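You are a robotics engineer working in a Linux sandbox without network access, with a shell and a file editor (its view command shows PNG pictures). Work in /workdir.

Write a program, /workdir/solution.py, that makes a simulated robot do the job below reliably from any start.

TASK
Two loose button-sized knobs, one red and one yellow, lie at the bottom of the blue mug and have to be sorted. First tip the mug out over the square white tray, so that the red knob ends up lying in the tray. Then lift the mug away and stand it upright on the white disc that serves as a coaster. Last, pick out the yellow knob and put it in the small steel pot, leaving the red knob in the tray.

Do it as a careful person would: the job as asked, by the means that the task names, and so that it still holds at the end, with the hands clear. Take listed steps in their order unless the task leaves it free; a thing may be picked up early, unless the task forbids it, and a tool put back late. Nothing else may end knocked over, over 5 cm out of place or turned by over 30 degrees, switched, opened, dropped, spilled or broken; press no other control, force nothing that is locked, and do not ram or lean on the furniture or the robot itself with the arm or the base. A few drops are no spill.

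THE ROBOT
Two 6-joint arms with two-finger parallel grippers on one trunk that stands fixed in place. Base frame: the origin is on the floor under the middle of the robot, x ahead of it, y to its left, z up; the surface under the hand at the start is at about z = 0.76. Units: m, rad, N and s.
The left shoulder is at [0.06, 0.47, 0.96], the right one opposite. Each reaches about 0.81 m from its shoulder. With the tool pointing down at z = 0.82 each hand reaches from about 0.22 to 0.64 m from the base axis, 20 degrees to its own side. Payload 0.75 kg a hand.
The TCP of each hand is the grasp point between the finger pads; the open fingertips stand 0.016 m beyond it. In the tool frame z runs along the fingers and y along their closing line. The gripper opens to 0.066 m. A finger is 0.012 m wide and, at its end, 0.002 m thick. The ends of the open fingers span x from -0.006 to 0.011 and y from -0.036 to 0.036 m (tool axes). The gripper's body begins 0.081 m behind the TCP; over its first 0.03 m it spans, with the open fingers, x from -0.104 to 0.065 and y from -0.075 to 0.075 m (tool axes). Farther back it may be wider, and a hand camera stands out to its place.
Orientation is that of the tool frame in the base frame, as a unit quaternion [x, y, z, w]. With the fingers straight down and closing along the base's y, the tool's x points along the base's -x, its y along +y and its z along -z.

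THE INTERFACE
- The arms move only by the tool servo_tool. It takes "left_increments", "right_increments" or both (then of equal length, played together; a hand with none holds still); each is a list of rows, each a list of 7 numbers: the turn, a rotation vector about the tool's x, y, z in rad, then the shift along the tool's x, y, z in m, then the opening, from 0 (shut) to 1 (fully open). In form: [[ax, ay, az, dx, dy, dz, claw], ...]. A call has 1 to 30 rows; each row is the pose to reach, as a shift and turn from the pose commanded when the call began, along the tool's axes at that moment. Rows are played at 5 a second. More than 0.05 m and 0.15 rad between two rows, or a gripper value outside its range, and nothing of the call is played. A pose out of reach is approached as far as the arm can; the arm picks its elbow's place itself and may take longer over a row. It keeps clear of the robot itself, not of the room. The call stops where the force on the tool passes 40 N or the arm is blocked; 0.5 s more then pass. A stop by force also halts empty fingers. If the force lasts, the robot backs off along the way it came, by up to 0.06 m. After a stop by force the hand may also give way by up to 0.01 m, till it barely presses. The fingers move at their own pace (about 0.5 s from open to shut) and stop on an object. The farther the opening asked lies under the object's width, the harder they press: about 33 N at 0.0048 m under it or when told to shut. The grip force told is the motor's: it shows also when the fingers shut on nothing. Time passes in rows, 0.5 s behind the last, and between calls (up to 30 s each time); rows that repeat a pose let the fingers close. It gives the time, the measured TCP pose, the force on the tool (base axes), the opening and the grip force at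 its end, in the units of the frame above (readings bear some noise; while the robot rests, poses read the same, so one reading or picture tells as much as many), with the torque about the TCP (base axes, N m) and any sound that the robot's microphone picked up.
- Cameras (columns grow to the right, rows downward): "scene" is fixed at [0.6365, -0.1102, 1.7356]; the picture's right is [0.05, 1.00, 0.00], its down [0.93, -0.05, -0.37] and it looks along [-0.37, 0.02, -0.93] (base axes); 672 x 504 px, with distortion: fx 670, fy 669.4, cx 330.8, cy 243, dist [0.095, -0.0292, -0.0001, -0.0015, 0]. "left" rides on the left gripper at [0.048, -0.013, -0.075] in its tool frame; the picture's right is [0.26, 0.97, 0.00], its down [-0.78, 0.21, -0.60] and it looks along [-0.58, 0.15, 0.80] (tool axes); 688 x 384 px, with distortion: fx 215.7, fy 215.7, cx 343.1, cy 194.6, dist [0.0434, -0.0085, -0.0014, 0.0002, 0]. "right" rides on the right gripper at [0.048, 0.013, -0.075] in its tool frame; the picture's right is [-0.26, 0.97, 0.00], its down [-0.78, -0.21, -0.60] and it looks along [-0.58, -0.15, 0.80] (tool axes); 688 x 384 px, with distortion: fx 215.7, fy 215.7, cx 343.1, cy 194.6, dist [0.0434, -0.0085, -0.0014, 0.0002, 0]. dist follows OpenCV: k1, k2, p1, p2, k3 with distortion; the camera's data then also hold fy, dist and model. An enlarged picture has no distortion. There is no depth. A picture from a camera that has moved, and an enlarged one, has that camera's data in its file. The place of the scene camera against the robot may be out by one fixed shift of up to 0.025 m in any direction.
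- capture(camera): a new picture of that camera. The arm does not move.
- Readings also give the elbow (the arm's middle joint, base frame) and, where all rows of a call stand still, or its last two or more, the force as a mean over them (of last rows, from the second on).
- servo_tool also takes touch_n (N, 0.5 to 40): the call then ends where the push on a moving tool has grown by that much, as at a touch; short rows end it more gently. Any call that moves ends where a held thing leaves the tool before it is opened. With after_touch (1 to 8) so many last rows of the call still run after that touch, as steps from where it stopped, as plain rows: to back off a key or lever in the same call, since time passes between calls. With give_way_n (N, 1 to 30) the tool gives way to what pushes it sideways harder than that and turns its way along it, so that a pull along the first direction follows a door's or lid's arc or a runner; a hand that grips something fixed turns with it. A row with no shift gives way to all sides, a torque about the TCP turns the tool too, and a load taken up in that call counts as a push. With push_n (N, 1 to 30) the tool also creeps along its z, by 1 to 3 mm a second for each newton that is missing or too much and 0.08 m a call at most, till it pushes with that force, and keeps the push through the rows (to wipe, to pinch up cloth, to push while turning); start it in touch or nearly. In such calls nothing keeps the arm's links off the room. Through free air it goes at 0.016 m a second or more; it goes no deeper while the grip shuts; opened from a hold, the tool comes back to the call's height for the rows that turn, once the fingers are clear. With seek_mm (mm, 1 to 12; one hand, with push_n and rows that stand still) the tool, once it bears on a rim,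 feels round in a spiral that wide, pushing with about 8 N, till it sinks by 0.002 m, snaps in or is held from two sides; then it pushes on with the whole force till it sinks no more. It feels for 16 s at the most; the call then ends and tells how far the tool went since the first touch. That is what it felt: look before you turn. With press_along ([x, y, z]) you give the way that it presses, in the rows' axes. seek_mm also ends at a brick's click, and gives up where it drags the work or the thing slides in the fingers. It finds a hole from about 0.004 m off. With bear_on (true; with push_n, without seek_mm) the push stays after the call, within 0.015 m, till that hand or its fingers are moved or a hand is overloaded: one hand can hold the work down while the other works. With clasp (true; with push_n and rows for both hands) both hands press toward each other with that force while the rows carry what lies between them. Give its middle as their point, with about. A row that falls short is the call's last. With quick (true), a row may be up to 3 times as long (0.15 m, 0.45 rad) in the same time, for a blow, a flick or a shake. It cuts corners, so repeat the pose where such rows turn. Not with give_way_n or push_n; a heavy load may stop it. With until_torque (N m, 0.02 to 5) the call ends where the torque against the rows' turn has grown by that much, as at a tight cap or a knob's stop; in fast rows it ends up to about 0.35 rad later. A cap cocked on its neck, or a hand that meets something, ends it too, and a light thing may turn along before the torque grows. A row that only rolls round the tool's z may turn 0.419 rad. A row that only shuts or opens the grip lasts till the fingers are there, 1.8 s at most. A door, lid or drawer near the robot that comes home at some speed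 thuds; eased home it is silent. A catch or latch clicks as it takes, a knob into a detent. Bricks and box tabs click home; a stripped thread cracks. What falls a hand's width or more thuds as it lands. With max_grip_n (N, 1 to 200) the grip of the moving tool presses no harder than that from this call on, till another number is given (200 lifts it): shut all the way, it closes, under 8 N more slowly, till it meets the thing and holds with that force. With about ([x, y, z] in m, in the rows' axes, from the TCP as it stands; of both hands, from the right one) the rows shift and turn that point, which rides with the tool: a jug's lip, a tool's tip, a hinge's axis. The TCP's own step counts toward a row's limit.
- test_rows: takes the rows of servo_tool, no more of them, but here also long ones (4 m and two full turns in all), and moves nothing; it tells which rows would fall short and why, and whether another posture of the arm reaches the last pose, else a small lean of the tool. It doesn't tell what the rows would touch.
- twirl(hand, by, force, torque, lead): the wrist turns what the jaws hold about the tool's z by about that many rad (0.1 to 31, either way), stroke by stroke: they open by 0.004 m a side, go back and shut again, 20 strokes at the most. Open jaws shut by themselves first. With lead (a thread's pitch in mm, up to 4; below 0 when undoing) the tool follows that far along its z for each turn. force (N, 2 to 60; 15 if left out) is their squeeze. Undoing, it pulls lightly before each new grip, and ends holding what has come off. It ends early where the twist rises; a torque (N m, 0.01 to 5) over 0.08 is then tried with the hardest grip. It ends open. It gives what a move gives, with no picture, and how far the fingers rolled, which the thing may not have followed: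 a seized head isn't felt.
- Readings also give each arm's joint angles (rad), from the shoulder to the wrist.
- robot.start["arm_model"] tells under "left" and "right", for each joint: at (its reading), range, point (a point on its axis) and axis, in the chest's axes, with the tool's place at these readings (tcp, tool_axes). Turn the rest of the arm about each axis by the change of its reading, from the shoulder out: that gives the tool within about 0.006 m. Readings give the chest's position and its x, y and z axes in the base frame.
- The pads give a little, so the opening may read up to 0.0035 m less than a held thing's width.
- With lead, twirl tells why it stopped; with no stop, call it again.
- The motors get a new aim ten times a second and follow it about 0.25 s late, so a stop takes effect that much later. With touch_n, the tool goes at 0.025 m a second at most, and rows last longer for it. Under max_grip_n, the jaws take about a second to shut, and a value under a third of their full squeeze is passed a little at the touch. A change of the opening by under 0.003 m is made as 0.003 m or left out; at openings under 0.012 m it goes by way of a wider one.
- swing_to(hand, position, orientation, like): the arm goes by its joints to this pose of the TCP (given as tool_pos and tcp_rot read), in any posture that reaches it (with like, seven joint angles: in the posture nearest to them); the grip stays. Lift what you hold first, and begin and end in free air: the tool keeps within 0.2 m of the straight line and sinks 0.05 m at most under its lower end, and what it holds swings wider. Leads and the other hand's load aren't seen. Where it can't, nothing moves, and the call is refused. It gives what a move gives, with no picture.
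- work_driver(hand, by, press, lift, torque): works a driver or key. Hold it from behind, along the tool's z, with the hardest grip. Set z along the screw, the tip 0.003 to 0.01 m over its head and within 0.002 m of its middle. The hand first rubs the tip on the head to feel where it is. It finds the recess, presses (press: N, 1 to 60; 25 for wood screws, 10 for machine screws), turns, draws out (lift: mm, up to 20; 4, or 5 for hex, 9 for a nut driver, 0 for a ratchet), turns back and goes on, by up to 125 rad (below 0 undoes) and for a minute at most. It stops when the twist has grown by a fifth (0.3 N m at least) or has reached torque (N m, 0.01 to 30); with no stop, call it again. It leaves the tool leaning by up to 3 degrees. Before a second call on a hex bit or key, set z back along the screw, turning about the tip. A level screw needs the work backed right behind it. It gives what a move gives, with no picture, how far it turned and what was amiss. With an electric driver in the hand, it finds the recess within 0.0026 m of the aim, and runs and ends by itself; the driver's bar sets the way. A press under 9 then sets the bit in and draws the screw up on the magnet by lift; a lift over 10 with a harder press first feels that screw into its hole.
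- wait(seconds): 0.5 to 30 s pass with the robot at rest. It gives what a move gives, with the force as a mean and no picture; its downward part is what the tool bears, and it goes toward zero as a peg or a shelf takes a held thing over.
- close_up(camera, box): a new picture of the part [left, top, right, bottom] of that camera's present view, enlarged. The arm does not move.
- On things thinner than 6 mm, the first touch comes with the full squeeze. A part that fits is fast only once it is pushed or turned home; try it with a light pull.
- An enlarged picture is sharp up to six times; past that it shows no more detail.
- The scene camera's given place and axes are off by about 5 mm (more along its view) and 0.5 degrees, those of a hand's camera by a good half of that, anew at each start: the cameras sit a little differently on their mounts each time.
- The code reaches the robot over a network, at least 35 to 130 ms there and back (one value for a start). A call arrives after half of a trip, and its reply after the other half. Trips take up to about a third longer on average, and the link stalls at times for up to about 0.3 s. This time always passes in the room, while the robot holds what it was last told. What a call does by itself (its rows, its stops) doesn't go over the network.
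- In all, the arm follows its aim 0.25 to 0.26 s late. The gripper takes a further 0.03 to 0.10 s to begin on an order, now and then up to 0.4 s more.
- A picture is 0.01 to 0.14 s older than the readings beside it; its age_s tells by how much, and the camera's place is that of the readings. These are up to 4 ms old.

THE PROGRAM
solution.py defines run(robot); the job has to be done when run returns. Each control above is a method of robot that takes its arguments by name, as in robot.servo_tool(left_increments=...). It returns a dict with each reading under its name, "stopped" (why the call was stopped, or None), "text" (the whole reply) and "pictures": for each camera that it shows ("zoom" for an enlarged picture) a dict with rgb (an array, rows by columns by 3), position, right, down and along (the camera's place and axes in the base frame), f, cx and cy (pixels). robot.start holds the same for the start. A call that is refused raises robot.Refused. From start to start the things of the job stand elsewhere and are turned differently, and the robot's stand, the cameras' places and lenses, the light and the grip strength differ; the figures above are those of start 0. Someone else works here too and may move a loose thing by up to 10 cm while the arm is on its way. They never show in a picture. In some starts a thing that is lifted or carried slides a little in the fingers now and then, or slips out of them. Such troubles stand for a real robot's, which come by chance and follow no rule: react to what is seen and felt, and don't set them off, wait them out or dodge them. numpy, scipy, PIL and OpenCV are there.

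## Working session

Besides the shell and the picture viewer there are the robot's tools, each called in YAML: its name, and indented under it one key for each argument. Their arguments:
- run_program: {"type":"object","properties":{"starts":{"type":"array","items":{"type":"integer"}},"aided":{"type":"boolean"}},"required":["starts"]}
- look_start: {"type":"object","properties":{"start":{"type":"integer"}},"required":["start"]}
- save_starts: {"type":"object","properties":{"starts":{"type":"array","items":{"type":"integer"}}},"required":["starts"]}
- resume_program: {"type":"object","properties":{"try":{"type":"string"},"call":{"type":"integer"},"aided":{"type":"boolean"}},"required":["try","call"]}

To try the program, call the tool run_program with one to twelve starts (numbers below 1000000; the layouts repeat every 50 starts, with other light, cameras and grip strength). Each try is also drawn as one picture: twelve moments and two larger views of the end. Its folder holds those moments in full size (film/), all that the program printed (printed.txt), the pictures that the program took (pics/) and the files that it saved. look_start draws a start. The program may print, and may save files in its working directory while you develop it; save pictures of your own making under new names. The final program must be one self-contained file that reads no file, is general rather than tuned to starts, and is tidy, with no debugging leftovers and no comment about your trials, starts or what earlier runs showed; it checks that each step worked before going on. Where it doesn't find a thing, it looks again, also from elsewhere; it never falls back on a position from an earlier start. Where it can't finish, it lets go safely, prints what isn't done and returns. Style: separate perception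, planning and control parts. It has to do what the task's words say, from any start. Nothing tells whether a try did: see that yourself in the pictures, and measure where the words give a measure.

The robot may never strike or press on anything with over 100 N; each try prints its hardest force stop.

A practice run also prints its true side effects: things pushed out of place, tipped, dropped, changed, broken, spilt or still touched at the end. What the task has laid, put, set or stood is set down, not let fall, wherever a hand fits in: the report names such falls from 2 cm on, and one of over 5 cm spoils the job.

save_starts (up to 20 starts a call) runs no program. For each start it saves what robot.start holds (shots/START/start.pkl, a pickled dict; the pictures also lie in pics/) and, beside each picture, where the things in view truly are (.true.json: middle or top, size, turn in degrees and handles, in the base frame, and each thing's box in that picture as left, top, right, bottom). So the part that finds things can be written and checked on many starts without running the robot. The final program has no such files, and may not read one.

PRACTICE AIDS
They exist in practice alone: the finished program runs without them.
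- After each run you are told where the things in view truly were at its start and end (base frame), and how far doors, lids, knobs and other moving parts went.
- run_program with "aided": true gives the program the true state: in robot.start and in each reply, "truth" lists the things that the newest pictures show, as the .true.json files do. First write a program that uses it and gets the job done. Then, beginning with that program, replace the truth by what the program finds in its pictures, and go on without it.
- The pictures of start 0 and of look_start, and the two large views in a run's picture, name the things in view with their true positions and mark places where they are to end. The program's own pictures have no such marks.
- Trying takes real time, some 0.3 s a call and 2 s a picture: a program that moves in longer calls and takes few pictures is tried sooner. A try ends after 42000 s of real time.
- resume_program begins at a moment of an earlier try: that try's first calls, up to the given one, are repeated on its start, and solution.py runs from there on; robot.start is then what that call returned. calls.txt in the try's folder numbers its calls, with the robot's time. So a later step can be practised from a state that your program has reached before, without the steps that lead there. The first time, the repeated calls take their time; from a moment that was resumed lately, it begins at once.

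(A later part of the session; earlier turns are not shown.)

View /tmp/m.png

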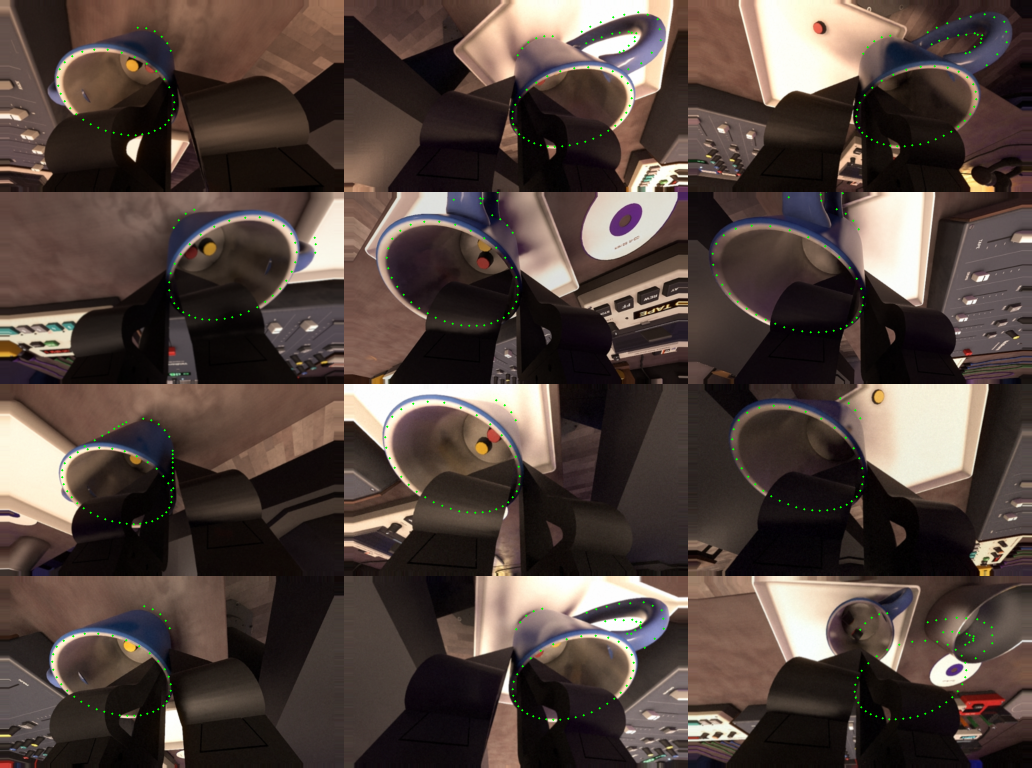

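```bash
cd /workdir && wc -l dev/src/*.py && cat dev/src/a_base.py
```

```text
  146 dev/src/a_base.py
  543 dev/src/b_view.py
  265 dev/src/c_plan.py
  133 dev/src/d_control.py
  151 dev/src/e_job.py
 1238 total
"""Tip two knobs out of a mug into a tray, stand the mug on a disc, put the yellow knob in a pot.

The parts, in order: geometry, perception, planning, control, and the steps of the job.
Units are metres, radians and newtons. A pose is a 4 x 4 matrix in the base frame.
"""
import copy
import itertools
from collections import namedtuple

import cv2
import numpy as np
from scipy.linalg import block_diag
from scipy.spatial.transform import Rotation

# ======================================================================================
# Geometry: the things, poses and the arm
# ======================================================================================

TABLE = 0.76
TRAY_HALF, TRAY_HEIGHT, TRAY_FLOOR, TRAY_INNER = 0.12, 0.03, 0.003, 0.114
DISC_RADIUS, DISC_HEIGHT = 0.06, 0.001
POT_RADIUS, POT_HEIGHT, POT_FLOOR = 0.047, 0.085, 0.007
MUG_RADIUS, MUG_HEIGHT, MUG_WALL = 0.039, 0.095, 0.004
KNOB_RADIUS, KNOB_TOP_RADIUS, KNOB_HEIGHT = 0.01, 0.008, 0.016
# Middle line of the handle in the mug's frame: x toward the handle, z up from the foot.
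HANDLE = np.array([[0.043, 0, 0.0775], [0.0495, 0, 0.0804], [0.0595, 0, 0.0763], [0.067, 0, 0.0662],
                   [0.069, 0, 0.054], [0.065, 0, 0.040], [0.056, 0, 0.0256], [0.0446, 0, 0.0166]])

FULL_OPENING = 0.066
UPPER_ARM, ELBOW_KINK, FOREARM, HAND_LENGTH = np.hypot(0.3, 0.06), np.arctan2(0.06, 0.3), 0.3, 0.2
SHOULDER = {"left": np.array([0.06, 0.47, 0.96]), "right": np.array([0.06, -0.47, 0.96])}
# The left arm counts its waist and both rolls the other way round.
JOINT_SIGNS = {"left": np.array([-1, 1, 1, -1, 1, -1]), "right": np.ones(6)}
TOOL_IN_WRIST = np.array([[0.0, 0, 1], [0, 1, 0], [-1, 0, 0]])

X, Y, Z = np.eye(3)


def unit(v):
    return v / np.maximum(np.linalg.norm(v, axis=-1, keepdims=True), 1e-12)


def wrap(angle):
    return (angle + np.pi) % (2 * np.pi) - np.pi


def heading(angle):
    return np.array([np.cos(angle), np.sin(angle), 0.0])


def bearing(v):
    return np.arctan2(v[1], v[0])


def turn(rotation_vector):
    return cv2.Rodrigues(np.asarray(rotation_vector, float))[0]


def turn_vector(matrix):
    return Rotation.from_matrix(matrix).as_rotvec()


def pose(rotation=None, position=(0, 0, 0)):
    result = np.eye(4)
    if rotation is not None:
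        result[:3, :3] = rotation
    result[:3, 3] = position
    return result


def upright(position, yaw=0.0):
    return pose(turn(Z * yaw), position)


def inverse(p):
    return pose(p[:3, :3].T, -p[:3, :3].T @ p[:3, 3])


def apply(p, points):
    return points @ p[:3, :3].T + p[:3, 3]


def shifted(p, shift):
    return pose(p[:3, :3], p[:3, 3] + shift)


def nudged(p, twist):
    """The pose turned about its own origin and shifted, both along the outer axes."""
    return pose(turn(twist[:3]) @ p[:3, :3], p[:3, 3] + twist[3:])


def twist_between(a, b):
    return np.r_[turn_vector(b[:3, :3] @ a[:3, :3].T), b[:3, 3] - a[:3, 3]]


def between(a, b, step=0.02, angle=0.1):
    """Poses along the straight way from a (left out) to b."""
    twist = twist_between(a, b)
    count = int(max(1, np.ceil(np.linalg.norm(twist[3:]) / step), np.ceil(np.linalg.norm(twist[:3]) / angle)))
    return [nudged(a, twist * k / count) for k in range(1, count + 1)]


def pointing(azimuth, lean):
    """Tool axes for fingers that lean from straight down toward an azimuth, hand camera trailing."""
    return turn(Z * azimuth) @ turn(Y * (np.pi - lean))


def arm_chain(side, joints):
    """The elbow, the wrist and the tool's pose at these joint angles."""
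    q = joints * JOINT_SIGNS[side]
    waist = turn(Z * q[0])
    elbow = SHOULDER[side] + UPPER_ARM * (waist @ turn(Y * (q[1] + ELBOW_KINK)))[:, 2]
    forearm = waist @ turn(Y * (q[1] + q[2] - np.pi / 2))
    wrist = elbow + FOREARM * forearm[:, 0]
    axes = forearm @ turn(X * q[3]) @ turn(Y * q[4]) @ turn(X * q[5]) @ TOOL_IN_WRIST
    return elbow, wrist, pose(axes, wrist + HAND_LENGTH * axes[:, 2])


def tool_at(side, joints):
    return arm_chain(side, joints)[2]


def postures(side, tool):
    """The joint angles, elbow up, that reach a tool pose: none, or one for each bend of the wrist."""
    reach = tool[:3, 3] - HAND_LENGTH * tool[:3, 2] - SHOULDER[side]
    cosine = (reach @ reach - UPPER_ARM ** 2 - FOREARM ** 2) / (2 * UPPER_ARM * FOREARM)
    if abs(cosine) > 1:
        return []
    bend, waist = np.arccos(cosine), bearing(reach)
    lean = np.arctan2(np.hypot(*reach[:2]), reach[2]) - np.arctan2(FOREARM * np.sin(bend), UPPER_ARM + FOREARM * cosine)
    w = (turn(Z * waist) @ turn(Y * (lean + bend - np.pi / 2))).T @ tool[:3, :3] @ TOOL_IN_WRIST.T
    return [JOINT_SIGNS[side] * [waist, lean - ELBOW_KINK, bend + ELBOW_KINK, np.arctan2(s * w[1, 0], -s * w[2, 0]),
                                 s * np.arccos(np.clip(w[0, 0], -1, 1)), np.arctan2(s * w[0, 1], s * w[0, 2])]
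            for s in (1, -1)]


def ring(radius, height, count):
    """Points of a level circle, anticlockwise, and their tangents."""
    angles = np.arange(count) * 2 * np.pi / count
    outward = np.c_[np.cos(angles), np.sin(angles), np.zeros(count)]
    return radius * outward + height * Z, np.cross(Z, outward)


class Failure(Exception):
    """A step can't be carried out."""
```

```bash
cd /workdir && cat dev/src/b_view.py
```

```text
# ======================================================================================
# Perception: pictures, outlines of the things, and a filter that also calibrates the arms
# ======================================================================================

# Kinds of edge: three named after what lies on the inner side, a thin bright rim, and a
# glinting rim, which shows as a bright line in places and as a step of either sense in others.
LIGHT, BLUE, DARK, RIM, GLINT = range(5)
# Cross-sections of a finger: place along the tool's z, half width, thickness.
FINGER = [(0.016, 0.005, 0.002), (-0.01, 0.011, 0.010), (-0.036, 0.019, 0.019), (-0.048, 0.028, 0.022)]
FINGER_ROOT = [(-0.05, 0.026, 0.048), (-0.072, 0.026, 0.048)]

EDGE_NOISE = 1.5

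Reading = namedtuple("Reading", "side joints tool width")
Outline = namedtuple("Outline", "points tangents kinds")


def finger_corners(width, sign, sections=FINGER, margin=0.0):
    return np.array([[x, sign * (width / 2 + y), z + margin] for z, half, thick in sections
                     for x in (-half - margin, half + margin) for y in (-margin, thick + margin)])


class View:
    """One picture, freed of distortion. `reading` is that of the arm that carries the camera."""

    def __init__(self, picture, reading=None):
        self.reading = reading
        self.focal = np.array([picture["f"], picture.get("fy", picture["f"])])
        self.centre = np.array([picture["cx"], picture["cy"]])
        axes = np.c_[picture["right"], picture["down"], picture["along"]]
        self.camera = pose(Rotation.from_matrix(axes).as_matrix(), picture["position"])
        rgb = picture["rgb"]
        self.size = np.array(rgb.shape[1::-1])
        self.clear = np.ones(rgb.shape[:2], np.uint8)
        if "dist" in picture:
            lens = np.array([[self.focal[0], 0, self.centre[0]], [0, self.focal[1], self.centre[1]], [0, 0, 1]])
            maps = cv2.initUndistortRectifyMap(lens, np.array(picture["dist"]), None, lens, rgb.shape[1::-1], cv2.CV_32FC1)
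            rgb = cv2.remap(rgb, *maps, cv2.INTER_CUBIC, borderMode=cv2.BORDER_REPLICATE)
            self.clear = cv2.remap(self.clear, *maps, cv2.INTER_NEAREST)
        self.rgb = cv2.GaussianBlur(rgb.astype(np.float32), (0, 0), 0.7)
        light = self.rgb.mean(axis=2) / 255
        around = cv2.blur(light, (41, 41)) + 0.15
        blue = (self.rgb[..., 2] - self.rgb[..., 0]) / 255 / np.sqrt(around) / 2 - 0.4 * (light - 0.5).clip(0)
        self.channels = {LIGHT: light, BLUE: blue, DARK: -light, RIM: np.log(self.rgb[..., 0] / 255 + 0.1) / 2, GLINT: light / np.sqrt(around)}
        if reading is not None:
            for sign in (1, -1):
                for sections in (FINGER[:3], FINGER_ROOT):
                    self.hide(apply(reading.tool, finger_corners(reading.width, sign, sections, 0.0025)), self.camera)

    def project(self, points, camera):
        local = (points - camera[:3, 3]) @ camera[:3, :3]
        return local[..., :2] / np.maximum(local[..., 2:], 1e-3) * self.focal + self.centre

    def ray(self, pixel, camera):
        return camera[:3, :3] @ np.r_[(pixel - self.centre) / self.focal, 1]

    def on_level(self, pixel, camera, height):
        """Where the ray through a pixel meets a level plane."""
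        ray = self.ray(pixel, camera)
        return camera[:3, 3] + ray * (height - camera[2, 3]) / ray[2]

    def hide(self, points, camera):
        """Leave out of all searches what the convex body round these points covers."""
        ahead = (points - camera[:3, 3]) @ camera[:3, 2] > 0.002
        if ahead.sum() > 2:
            corners = np.clip(self.project(points[ahead], camera), -2e4, 2e4).astype(np.int32)
            cv2.fillConvexPoly(self.clear, cv2.convexHull(corners), 0)

    @staticmethod
    def sample(image, pixels):
        grid = np.clip(pixels, -1e4, 1e4).astype(np.float32).reshape(len(pixels), -1, 2)
        smooth = cv2.INTER_NEAREST if image.dtype == np.uint8 else cv2.INTER_LINEAR
        return cv2.remap(image, grid[..., 0], grid[..., 1], smooth).reshape(pixels.shape[:-1] + image.shape[2:])

    def normals(self, points, tangents, camera):
        """The pixels of outline points and the outward normals there."""
        pixels = self.project(points, camera)
        along = unit(self.project(points + 1e-4 * tangents, camera) - pixels)
        return pixels, along[..., ::-1] * [-1, 1]

    def edges(self, outline, camera, reach):
        """Search across an outline for its edges: their pixels, normals, which were found, which could be seen."""
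        pixels, normals = self.normals(outline.points, outline.tangents, camera)
        span = int(np.clip(0.006 * self.focal[0] / np.linalg.norm(outline.points - camera[:3, 3], axis=1).min(), 4, 24))
        steps = np.arange(-2 * reach - span, 2 * reach + span + 1) / 2
        probes = pixels[:, None] + steps[:, None] * normals[:, None]
        sideways = (normals[:, ::-1] * [1, -1])[:, None]
        profile, free = np.zeros(probes.shape[:2]), np.zeros(probes.shape[:2], bool)
        for kind in np.unique(outline.kinds):
            rows = outline.kinds == kind
            profile[rows] = np.mean([self.sample(self.channels[kind], probes[rows] + k * sideways[rows])
                                     for k in (-1.5, 0, 1.5)], axis=0)
            free[rows] = self.sample(self.clear, probes[rows]) > 0

        def moved(table, by):
            return table[:, span + by:len(steps) - span + by]

        kinds, step = outline.kinds[:, None], moved(profile, -2) - moved(profile, 2)
        ridge = (moved(profile, -1) + moved(profile, 1) - moved(profile, -span) - moved(profile, span)) / 2
        ridge -= 0.3 * np.abs(moved(profile, -span) - moved(profile, span))
        half = max(2, round(0.4 * span))
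        rise = moved(profile, 2 - half) - np.maximum(moved(profile, -2 - half), moved(profile, -span))
        rim = (rise.clip(0) + (moved(profile, half - 2) - moved(profile, half + 2)).clip(0)) / 1.5
        strength = np.select([kinds == RIM, kinds == GLINT], [rim, np.maximum(2 * ridge, np.abs(step))], step)
        strength *= moved(free, -span) & moved(free, span)
        # A white thing's border leads from bright to dark, unlike the shadings within it.
        contrast = moved(profile, -2) / (np.abs(np.minimum(moved(profile, 2), moved(profile, 4))) + 0.08)
        offsets = steps[span:-span]
        chosen = (strength * np.where(kinds == LIGHT, contrast, 1) * np.exp(-0.5 * (offsets / reach) ** 2)).argmax(axis=1)
        peak = (strength * (np.abs(np.arange(len(offsets)) - chosen[:, None]) <= 3)).argmax(axis=1).clip(1, len(offsets) - 2)
        before, top, after = (strength[np.arange(len(peak)), peak + k] for k in (-1, 0, 1))
        offset = offsets[peak] + 0.5 * np.clip(0.5 * (before - after) / np.minimum(before - 2 * top + after, -1e-6), -1, 1)
        visible = free[:, len(steps) // 2 - span - 2] & free[:, len(steps) // 2 + span + 2]
        return pixels + offset[:, None] * normals, normals, visible & (top > 0.025) & (before > 0) & (after > 0), visible


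def outline_of(*parts):
    """Join parts given as (points, tangents, kind). Seen from the camera, outlines run anticlockwise."""
    return Outline(np.vstack([p[0] for p in parts]), np.vstack([np.broadcast_to(p[1], p[0].shape) for p in parts]),
                   np.concatenate([np.full(len(p[0]), p[2]) for p in parts]))


def joined(outlines):
    return Outline(*(np.concatenate(parts) for parts in zip(*outlines)))


def placed(outline, p):
    return Outline(apply(p, outline.points), outline.tangents @ p[:3, :3].T, outline.kinds)


def flanks(eye, radius, heights, kind):
    """The two straight sides of a standing cylinder as seen from the eye."""
    distance = np.hypot(*eye[:2])
    if distance < radius + 0.2 * abs(eye[2]) or distance < 1.3 * radius:
        return []
    spread = np.arccos(radius / distance)
    return [(radius * heading(bearing(eye) + s * spread) + heights[:, None] * Z, s * Z, kind) for s in (1, -1)]


def behind_cylinder(points, eye, radius, height):
    """Which points a standing cylinder hides, or shows itself behind."""
    ray = points - eye
    a, b = (ray[:, :2] ** 2).sum(axis=1) + 1e-12, ray[:, :2] @ eye[:2]
    square = b ** 2 - a * (eye[:2] @ eye[:2] - radius ** 2)
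    root = np.sqrt(np.maximum(square, 0))
    levels = eye[2] + ray[:, 2] * np.array([(-b - root) / a, (-b + root) / a])
    return (square > 0) & (levels.min(axis=0) < height) & (levels.max(axis=0) > 0)


def tray_outline(eye):
    along, top = np.linspace(-0.104, 0.104, 18)[:, None], (TRAY_HEIGHT - 0.0017) * Z
    sides = [heading(k * np.pi / 2) for k in range(4)]
    return outline_of(*[((TRAY_HALF + 0.0005) * d + along * np.cross(Z, d) + top, np.cross(Z, d), LIGHT) for d in sides])


def disc_outline(eye):
    return outline_of((*ring(DISC_RADIUS - 0.0013, DISC_HEIGHT, 32), LIGHT))


def pot_outline(eye):
    floor, tangents = ring(POT_RADIUS - 0.0037, POT_FLOOR, 24)
    at_rim = floor + (eye - floor) * (POT_HEIGHT - POT_FLOOR) / (eye[2] - POT_FLOOR)
    shows = np.hypot(*at_rim[:, :2].T) < POT_RADIUS - 0.004
    return outline_of((*ring(POT_RADIUS - 0.0002, POT_HEIGHT, 36), GLINT), (floor[shows], tangents[shows], LIGHT))


def mug_body_outline(eye):
    parts = flanks(eye, MUG_RADIUS - 0.0007, np.linspace(0.01, 0.085, 8), BLUE)
    parts.append((*ring(MUG_RADIUS - 0.0015, MUG_HEIGHT - 0.0008, 36), RIM))
    foot, tangents = ring(MUG_RADIUS - 0.0016, 0.002, 24)
    faces = (unit(foot * [1, 1, 0]) * unit((eye - foot) * [1, 1, 0])).sum(axis=1) > 0.3
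    return outline_of(*parts, (foot[faces], tangents[faces], BLUE))


def mug_mouth_outline(count=48):
    """All that shows of the body on a white ground, which its glaze mirrors and its rim merges with."""
    return outline_of((*ring(MUG_RADIUS - 0.0015, MUG_HEIGHT - 0.0008, count), RIM))


def handle_outline(eye):
    """Both sides of the handle's tube, where the mug's body is not in line with them."""
    middle, tangents = (HANDLE[1:] + HANDLE[:-1]) / 2, unit(np.diff(HANDLE, axis=0))
    middle, tangents = np.vstack([middle, HANDLE[1:-1]]), np.vstack([tangents, unit(HANDLE[2:] - HANDLE[:-2])])
    across = unit(np.cross(tangents, eye - middle))
    half = np.hypot(0.0065 * across[:, 1], 0.0045 * np.hypot(across[:, 0], across[:, 2]))[:, None]
    parts = []
    for s in (1, -1):
        points = middle + s * half * across
        shows = ~behind_cylinder(points, eye, MUG_RADIUS + 0.002, MUG_HEIGHT + 0.002)
        parts.append((points[shows], s * tangents[shows], BLUE))
    return outline_of(*parts)


def finger_outline(width):
    """The edges of the fingers that border the gap between them, in the tool's frame."""
    parts = []
    for sign in (1, -1):
        (z0, half0, _), (z1, half1, _) = FINGER[0], FINGER[2]
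        a, b = np.array([-half0, sign * width / 2, z0]), np.array([-half1, sign * width / 2, z1])
        parts.append((a + np.linspace(0.05, 0.8, 8)[:, None] * (b - a), sign * unit(b - a), DARK))
    return outline_of(*parts)


OUTLINES = {"tray": tray_outline, "disc": disc_outline, "mug": mug_body_outline, "pot": pot_outline}
RADII = {"tray": TRAY_HALF, "disc": DISC_RADIUS, "pot": POT_RADIUS, "mug": MUG_RADIUS}
# The part of the table that the arms can work on: x, then y.
WORKSPACE = ((0.2, 0.62), (-0.55, 0.55))


def match(view, pixels, normals, kinds, slack):
    """How well each of many placings of an outline fits the picture, if it may be off by `slack` pixels."""
    across = np.broadcast_to(normals * np.maximum(slack, 2.0), pixels.shape)
    scores = np.zeros(pixels.shape[:2])
    for kind in np.unique(kinds):
        at, step = pixels[:, kinds == kind], across[:, kinds == kind]
        values = np.array([view.sample(view.channels[kind], at + s * step) for s in (-1, -1 / 3, 1 / 3, 1)])
        inner, outer = values[[0, 0, 1, 2]], values[[3, 1, 2, 3]]
        if kind == LIGHT:
            score = np.log((inner + 0.08) / (outer + 0.08)).clip(-0.6, 0.6) / 0.6 * (inner / 0.45).clip(0, 1)
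        elif kind == BLUE:
            score = ((inner - outer) / 0.12).clip(-1, 1) * ((inner + 0.03) / 0.07).clip(0, 1)
        elif kind == DARK:
            score = ((inner - outer) / 0.2).clip(-1, 1)
        elif kind == RIM:
            score = ((values[1:3].max(axis=0) - values[[0, 3]].mean(axis=0)) / 0.12).clip(-1, 1)[None]
        else:
            score = (np.abs(inner - outer) / 0.12).clip(0, 1)
        shows = view.sample(view.clear, at - step) * view.sample(view.clear, at + step)
        scores[:, kinds == kind] = shows * (score[0] + 2 * score.max(axis=0)) / 3
    return scores.sum(axis=1)


def match_shifted(view, camera, outline, shifts, slack):
    """The same for an outline in space at many shifts, with the slack in metres."""
    points = outline.points + shifts[:, None]
    distance = np.linalg.norm(points.mean(axis=1) - camera[:3, 3], axis=1)[:, None, None]
    return match(view, *view.normals(points, outline.tangents, camera), outline.kinds, slack * view.focal[0] / distance)


def candidates(view, camera, name, area, count=4):
    """The likeliest places of a thing in an area of the table, best first, as (x, y, yaw)."""
    step, cell = {"tray": (0.01, 0.14), "disc": (0.005, 0.09)}.get(name, (0.003, 0.06))
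    axis = np.arange(-cell / 2, cell / 2, step)
    shifts = np.array([(x, y, 0) for x in axis for y in axis])
    found = []
    for x, y in itertools.product(*(np.arange(low + cell / 2, high + cell / 2, cell) for low, high in area)):
        for yaw in np.arange(12) * np.pi / 24 if name == "tray" else [0.0]:
            place = upright([x, y, TABLE], yaw)
            outline = placed(OUTLINES[name](apply(inverse(place), camera[:3, 3])), place)
            scores = match_shifted(view, camera, outline, shifts, step) / len(outline.points)
            found.append((scores.max(), np.r_[shifts[scores.argmax(), :2] + [x, y], yaw]))
    best = []
    for score, place in sorted(found, key=lambda item: -item[0]):
        if score > 0.15 and len(best) < count and all(np.hypot(*(place - other)[:2]) > 0.03 for other in best):
            best.append(place)
    return best


def handle_direction(view, camera, foot):
    """The yaw at which the handle stands out from the mug, or None if it doesn't show."""
    yaws, scores = np.arange(120) * np.pi / 60, []
    for yaw in yaws:
        place = upright(foot, yaw)
        outline = placed(handle_outline(apply(inverse(place), camera[:3, 3])), place)
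        scores.append(match_shifted(view, camera, outline, np.zeros((1, 3)), 0.004)[0] if len(outline.points) else 0)
    return yaws[np.argmax(scores)] if max(scores) > 4 else None


def slopes_of(function, state, free):
    """The derivatives of a function that depends on the entries `free` alone."""
    values = function(state)
    slopes = np.zeros((len(values), len(state)))
    for index in free:
        slopes[:, index] = (function(state + 1e-6 * (np.arange(len(state)) == index)) - values) / 1e-6
    return slopes


def trace(view, shape, viewpoint, guess, prior, covariance, free, swell=0.0003):
    """Fit a state to the edges in a picture, robustly and under a Gaussian prior; None if it isn't borne out.

    `viewpoint(state)` is the camera's pose in a thing's frame and `shape(eye)` the thing's outline there.
    Only the entries `free` move it. The thing may look larger or smaller than it is by about `swell`.
    """
    state, prior = np.r_[guess, 0], np.r_[prior, 0]
    information = block_diag(np.linalg.inv(covariance), swell ** -2)
    for share in np.linspace(0, 1, 5):
        camera = viewpoint(state[:-1])
        outline = shape(camera[:3, 3])
        if len(outline.points) < 16:
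            return None
        scale = view.focal[0] / np.linalg.norm(outline.points - camera[:3, 3], axis=1).mean()
        reach = round(max(7, 0.012 * scale) ** (1 - share) * max(3, 0.003 * scale) ** share)
        pixels, normals, found, visible = view.edges(outline, camera, reach)
        if found.sum() < 16:
            return None

        def errors(trial):
            return ((view.project(outline.points, viewpoint(trial[:-1])) - pixels) * normals).sum(axis=1)[found] + scale * trial[-1]

        for _ in range(3):
            misses, slopes = errors(state), slopes_of(errors, state, [*free, len(state) - 1])
            weighted = slopes / (1 + (1.5 * misses / reach) ** 2)[:, None] ** 2 / EDGE_NOISE ** 2
            total = information + weighted.T @ slopes
            state = state - np.linalg.solve(total, weighted.T @ misses + information @ (state - prior))
    agreeing, change = (np.abs(errors(state)) < 0.45 * reach).sum(), state - prior
    if agreeing < max(16, 0.7 * visible.sum()) or change @ information @ change > 30:
        return None
    return state[:-1], np.linalg.inv(total)[:-1, :-1]


def held_mug(view, camera, grip):
    """How the mug sits in the fingers now: the tool's pose in its frame, or None. The camera is in the tool's frame."""
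    def viewpoint(twist):
        return grip @ inverse(nudged(np.eye(4), twist)) @ camera

    outline = mug_mouth_outline(90)
    twists = [np.array([0, swivel, twist, 0, 0, slide]) for swivel, twist, slide in
              itertools.product((-0.1, 0, 0.1), np.arange(-6, 7) * 0.06, np.arange(-3, 8) * 0.003)]
    pixels, normals = zip(*(view.normals(outline.points, outline.tangents, viewpoint(twist)) for twist in twists))
    scores = match(view, np.array(pixels), np.array(normals), outline.kinds, 9)
    spreads = np.array([0.025, 0.04, 0.2, 0.003, 0.0015, 0.01])
    for best in np.argsort(-scores)[:4]:
        result = trace(view, lambda eye: outline, viewpoint, twists[best], np.zeros(6), np.diag(spreads ** 2), range(6))
        if result:
            return viewpoint(result[0]) @ inverse(camera)
    return None


class World:
    """A Kalman filter over the things' places and over what the arms and cameras misread.

    Each arm has joint offsets, a shift of its foot, a misplacement of its camera, and a `drift`:
    the rest of its error, which holds only near the posture in which it was seen.
    """

    DRIFT = np.r_[np.full(3, 0.006), np.full(3, 0.002)]
    UNKNOWN = np.array([0.05, 0.05, 0.5])

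    def __init__(self):
        spreads = {"scene": np.r_[np.full(3, 0.01), np.full(3, 0.015)], **{name: self.UNKNOWN for name in OUTLINES}}
        for side in SHOULDER:
            spreads[side, "joints"] = np.array([0.02, 0.015, 0.015, 0.05, 0.035, 0.05])
            spreads[side, "foot"] = np.full(3, 0.003)
            spreads[side, "mount"] = np.r_[np.full(3, 0.005), np.full(3, 0.0015)]
            spreads[side, "drift"] = self.DRIFT
        ends = np.cumsum([len(s) for s in spreads.values()])
        self.slots = {key: np.arange(end - len(s), end) for (key, s), end in zip(spreads.items(), ends)}
        self.state = np.zeros(ends[-1])
        self.covariance = np.diag(np.concatenate(list(spreads.values())) ** 2)
        self.known = set()
        # The cameras that have seen each thing at its present place.
        self.witnesses = {name: set() for name in OUTLINES}
        self.handle_known = False
        # From where to where in x the table is known to be there and free of devices.
        self.free_span = [np.inf, -np.inf]
        self.seen_from = {side: np.zeros(6) for side in SHOULDER}

    # ---- what the estimate says ----

    def thing(self, name, state=None):
        x, y, yaw = (self.state if state is None else state)[self.slots[name]]
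        return upright([x, y, self.level([x, y, TABLE]) if name == "mug" else TABLE], yaw)

    def place(self, name):
        return self.thing(name)[:3, 3]

    def in_tray(self, point):
        x, y, yaw = self.state[self.slots["tray"]]
        offset = (point[0] - x + 1j * (point[1] - y)) * np.exp(-1j * yaw)
        return "tray" in self.known and max(abs(offset.real), abs(offset.imag)) < TRAY_HALF

    def on_disc(self, point):
        return "disc" in self.known and np.hypot(*(point[:2] - self.state[self.slots["disc"][:2]])) < DISC_RADIUS

    def level(self, point):
        """The height of the surface under a point."""
        return TABLE + TRAY_FLOOR * self.in_tray(point) + DISC_HEIGHT * self.on_disc(point)

    def drift_share(self, side, joints):
        return np.exp(-(np.linalg.norm(joints - self.seen_from[side]) / 1.0) ** 2)

    def true_tool(self, side, joints, state=None):
        state = self.state if state is None else state
        tool = shifted(tool_at(side, joints + state[self.slots[side, "joints"]]), state[self.slots[side, "foot"]])
        return nudged(tool, self.drift_share(side, joints) * state[self.slots[side, "drift"]])

    def joints_for(self, side, tool, near):
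        """The joint readings, nearest to `near`, at which the tool truly has this pose; None if out of reach."""
        offsets = self.state[self.slots[side, "joints"]]
        joints = near
        for _ in range(2):
            drift = self.drift_share(side, joints) * self.state[self.slots[side, "drift"]]
            options = postures(side, shifted(nudged(tool, -drift), -self.state[self.slots[side, "foot"]]))
            if not options:
                return None
            joints = min((near + wrap(q - offsets - near) for q in options), key=lambda q: np.abs(q - near).sum())
        return joints

    def camera(self, view, state=None):
        state = self.state if state is None else state
        if view.reading is None:
            return nudged(view.camera, state[self.slots["scene"]])
        return self.true_tool(*view.reading[:2], state) @ self.mount(view, state)

    def mount(self, view, state=None):
        """A hand camera's pose in its tool's frame."""
        state = self.state if state is None else state
        return nudged(inverse(view.reading.tool) @ view.camera, state[self.slots[view.reading.side, "mount"]])

    # ---- changing the estimate ----

    def reset(self, slots, values, spreads):
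        self.state[slots] = values
        self.covariance[slots, :] = self.covariance[:, slots] = 0
        self.covariance[slots, slots] = np.square(spreads)

    def assume(self, name, place, spread=UNKNOWN):
        """Put a thing at (x, y, yaw), forgetting all that was known of it."""
        self.reset(self.slots[name], place, spread)
        self.known.add(name)
        self.witnesses[name] = set()

    def widen_free_span(self):
        """Where things stand, the table is free."""
        for name in self.known:
            x = apply(self.thing(name), OUTLINES[name](Z).points)[:, 0]
            self.free_span = [min(self.free_span[0], x.min()), max(self.free_span[1], x.max() + 0.005)]

    def age(self, view):
        """Let the drift fade with the change of posture, and allow that the things have crept."""
        for name in self.known:
            self.covariance[self.slots[name], self.slots[name]] += np.square([0.001, 0.001, 0.008])
        if view.reading is not None:
            side, joints = view.reading[:2]
            slots, share = self.slots[side, "drift"], self.drift_share(side, joints)
            self.state[slots] *= share
            self.covariance[slots, :] *= share
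            self.covariance[:, slots] *= share
            self.covariance[slots, slots] += (1.02 - share ** 2) * self.DRIFT ** 2
            self.seen_from[side] = joints

    def outline(self, name, eye, state):
        """A thing's outline for an eye in its own frame, without what the mug or the pot hides of it."""
        place = self.thing(name, state)
        outline = mug_mouth_outline() if name == "mug" and place[2, 3] > TABLE else OUTLINES[name](eye)
        if name == "mug" and self.handle_known:
            outline = joined([outline, handle_outline(eye)])
        shows = np.ones(len(outline.points), bool)
        for other, height in (("mug", MUG_HEIGHT), ("pot", POT_HEIGHT)):
            if other != name and other in self.known:
                foot = self.thing(other, state)[:3, 3]
                points, origin = apply(place, outline.points) - foot, apply(place, eye) - foot
                farther = np.hypot(*(points - origin)[:, :2].T) > np.hypot(*origin[:2]) - RADII[other]
                shows &= ~(farther & behind_cylinder(points, origin, RADII[other] + 0.004, height + 0.004))
        return Outline(*(part[shows] for part in outline))

    def involved(self, view, names):
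        """The entries of the state that bear on where these things show in a view."""
        keys = ["scene"] if view.reading is None else [(view.reading.side, k) for k in ("joints", "foot", "mount", "drift")]
        return np.concatenate([self.slots[key] for key in keys + list(names)])

    def align(self, view, names):
        """A first guess of the state, by trying out the three ways in which the picture is least certain."""
        camera, parts = self.camera(view), {}
        for name in names:
            outline = self.outline(name, apply(inverse(self.thing(name)), camera[:3, 3]), self.state)
            pixels = view.project(apply(self.thing(name), outline.points), camera)
            parts[name] = Outline(*(part[(np.abs(pixels - view.centre) < 0.55 * view.size).all(axis=1)] for part in outline))
        whole = joined(placed(part, self.thing(name)) for name, part in parts.items())
        if len(whole.points) < 16:
            return self.state

        def shown(state):
            return view.project(np.vstack([apply(self.thing(n, state), p.points) for n, p in parts.items()]), self.camera(view, state)).ravel()

        root = np.linalg.cholesky(self.covariance)
        ways, sizes, mixes = np.linalg.svd(slopes_of(shown, self.state, self.involved(view, names)) @ root, full_matrices=False)
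        spreads = sizes[:3] / np.sqrt(len(whole.points))
        slack = max(4.0, 0.3 * np.prod(spreads) ** (1 / 3))
        grid = np.array(list(itertools.product(*(np.arange(-n, n + 1) * slack / s for s in spreads for n in [int(3.3 * s / slack)]))))
        pixels, normals = view.normals(whole.points, whole.tangents, camera)
        placings = pixels + (grid * sizes[:3] @ ways[:, :3].T).reshape(len(grid), -1, 2)
        scores = match(view, placings, normals, whole.kinds, slack) - 0.3 * (grid ** 2).sum(axis=1)
        return self.state + root @ (grid[scores.argmax()] @ mixes[:3])

    def fit(self, view, name, state):
        """Fit a thing to a picture, from a guess of the state. Keeps the result, and says so, if it is borne out."""
        result = trace(view, lambda eye: self.outline(name, eye, state),
                       lambda trial: inverse(self.thing(name, trial)) @ self.camera(view, trial),
                       state, self.state, self.covariance, self.involved(view, [name]), 0.001 if name == "disc" else 0.0003)
        if result:
            self.state, self.covariance = result
            self.witnesses[name].add(view.reading and view.reading.side)
        return bool(result)

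    def plausible(self, name, place):
        """Whether a thing can stand there: only the mug may stand on the tray or the disc."""
        others = [other for other in self.known - {name} if {name, other} not in ({"mug", "tray"}, {"mug", "disc"})]
        return all(np.hypot(*(place[:2] - self.place(other)[:2])) > 0.75 * (RADII[name] + RADII[other]) for other in others)

    def search(self, view, name):
        """Look for a thing round about where it stood or, if that isn't sure, all over the table."""
        sure = name in self.known and len(self.witnesses[name]) > 1
        area = self.place(name)[:2, None] + [-0.14, 0.14] if sure else WORKSPACE
        for place in candidates(view, self.camera(view), name, area):
            if self.plausible(name, place):
                trial = copy.deepcopy(self)
                trial.assume(name, place)
                trial.handle_known &= name != "mug"
                if trial.fit(view, name, trial.state):
                    vars(self).update(vars(trial))
                    return True
        return False

    def find_handle(self, view):
        """Turn the mug to where its handle shows."""
        yaw = handle_direction(view, self.camera(view), self.place("mug"))
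        slot = self.slots["mug"][2:]
        if yaw is not None and not (self.handle_known and abs(wrap(yaw - self.state[slot][0])) < 0.15):
            self.reset(slot, yaw, 0.1)
            self.handle_known = True
            self.fit(view, "mug", self.state)
        return yaw is not None

    def observe(self, view, wanted=()):
        """Update from a picture; the `wanted` things are searched for if they aren't where they were.

        Returns the names of what was seen; "handle" counts as a thing of its own.
        """
        self.age(view)
        seen = set()
        for _ in range(2):
            for name in OUTLINES:
                if name in self.known - seen and self.fit(view, name, self.align(view, [name] if seen else self.known)):
                    seen.add(name)
            if not seen:
                break
        seen.update(name for name in OUTLINES if name in set(wanted) - seen and self.search(view, name))
        if "mug" in seen and self.find_handle(view):
            seen.add("handle")
        return seen
```

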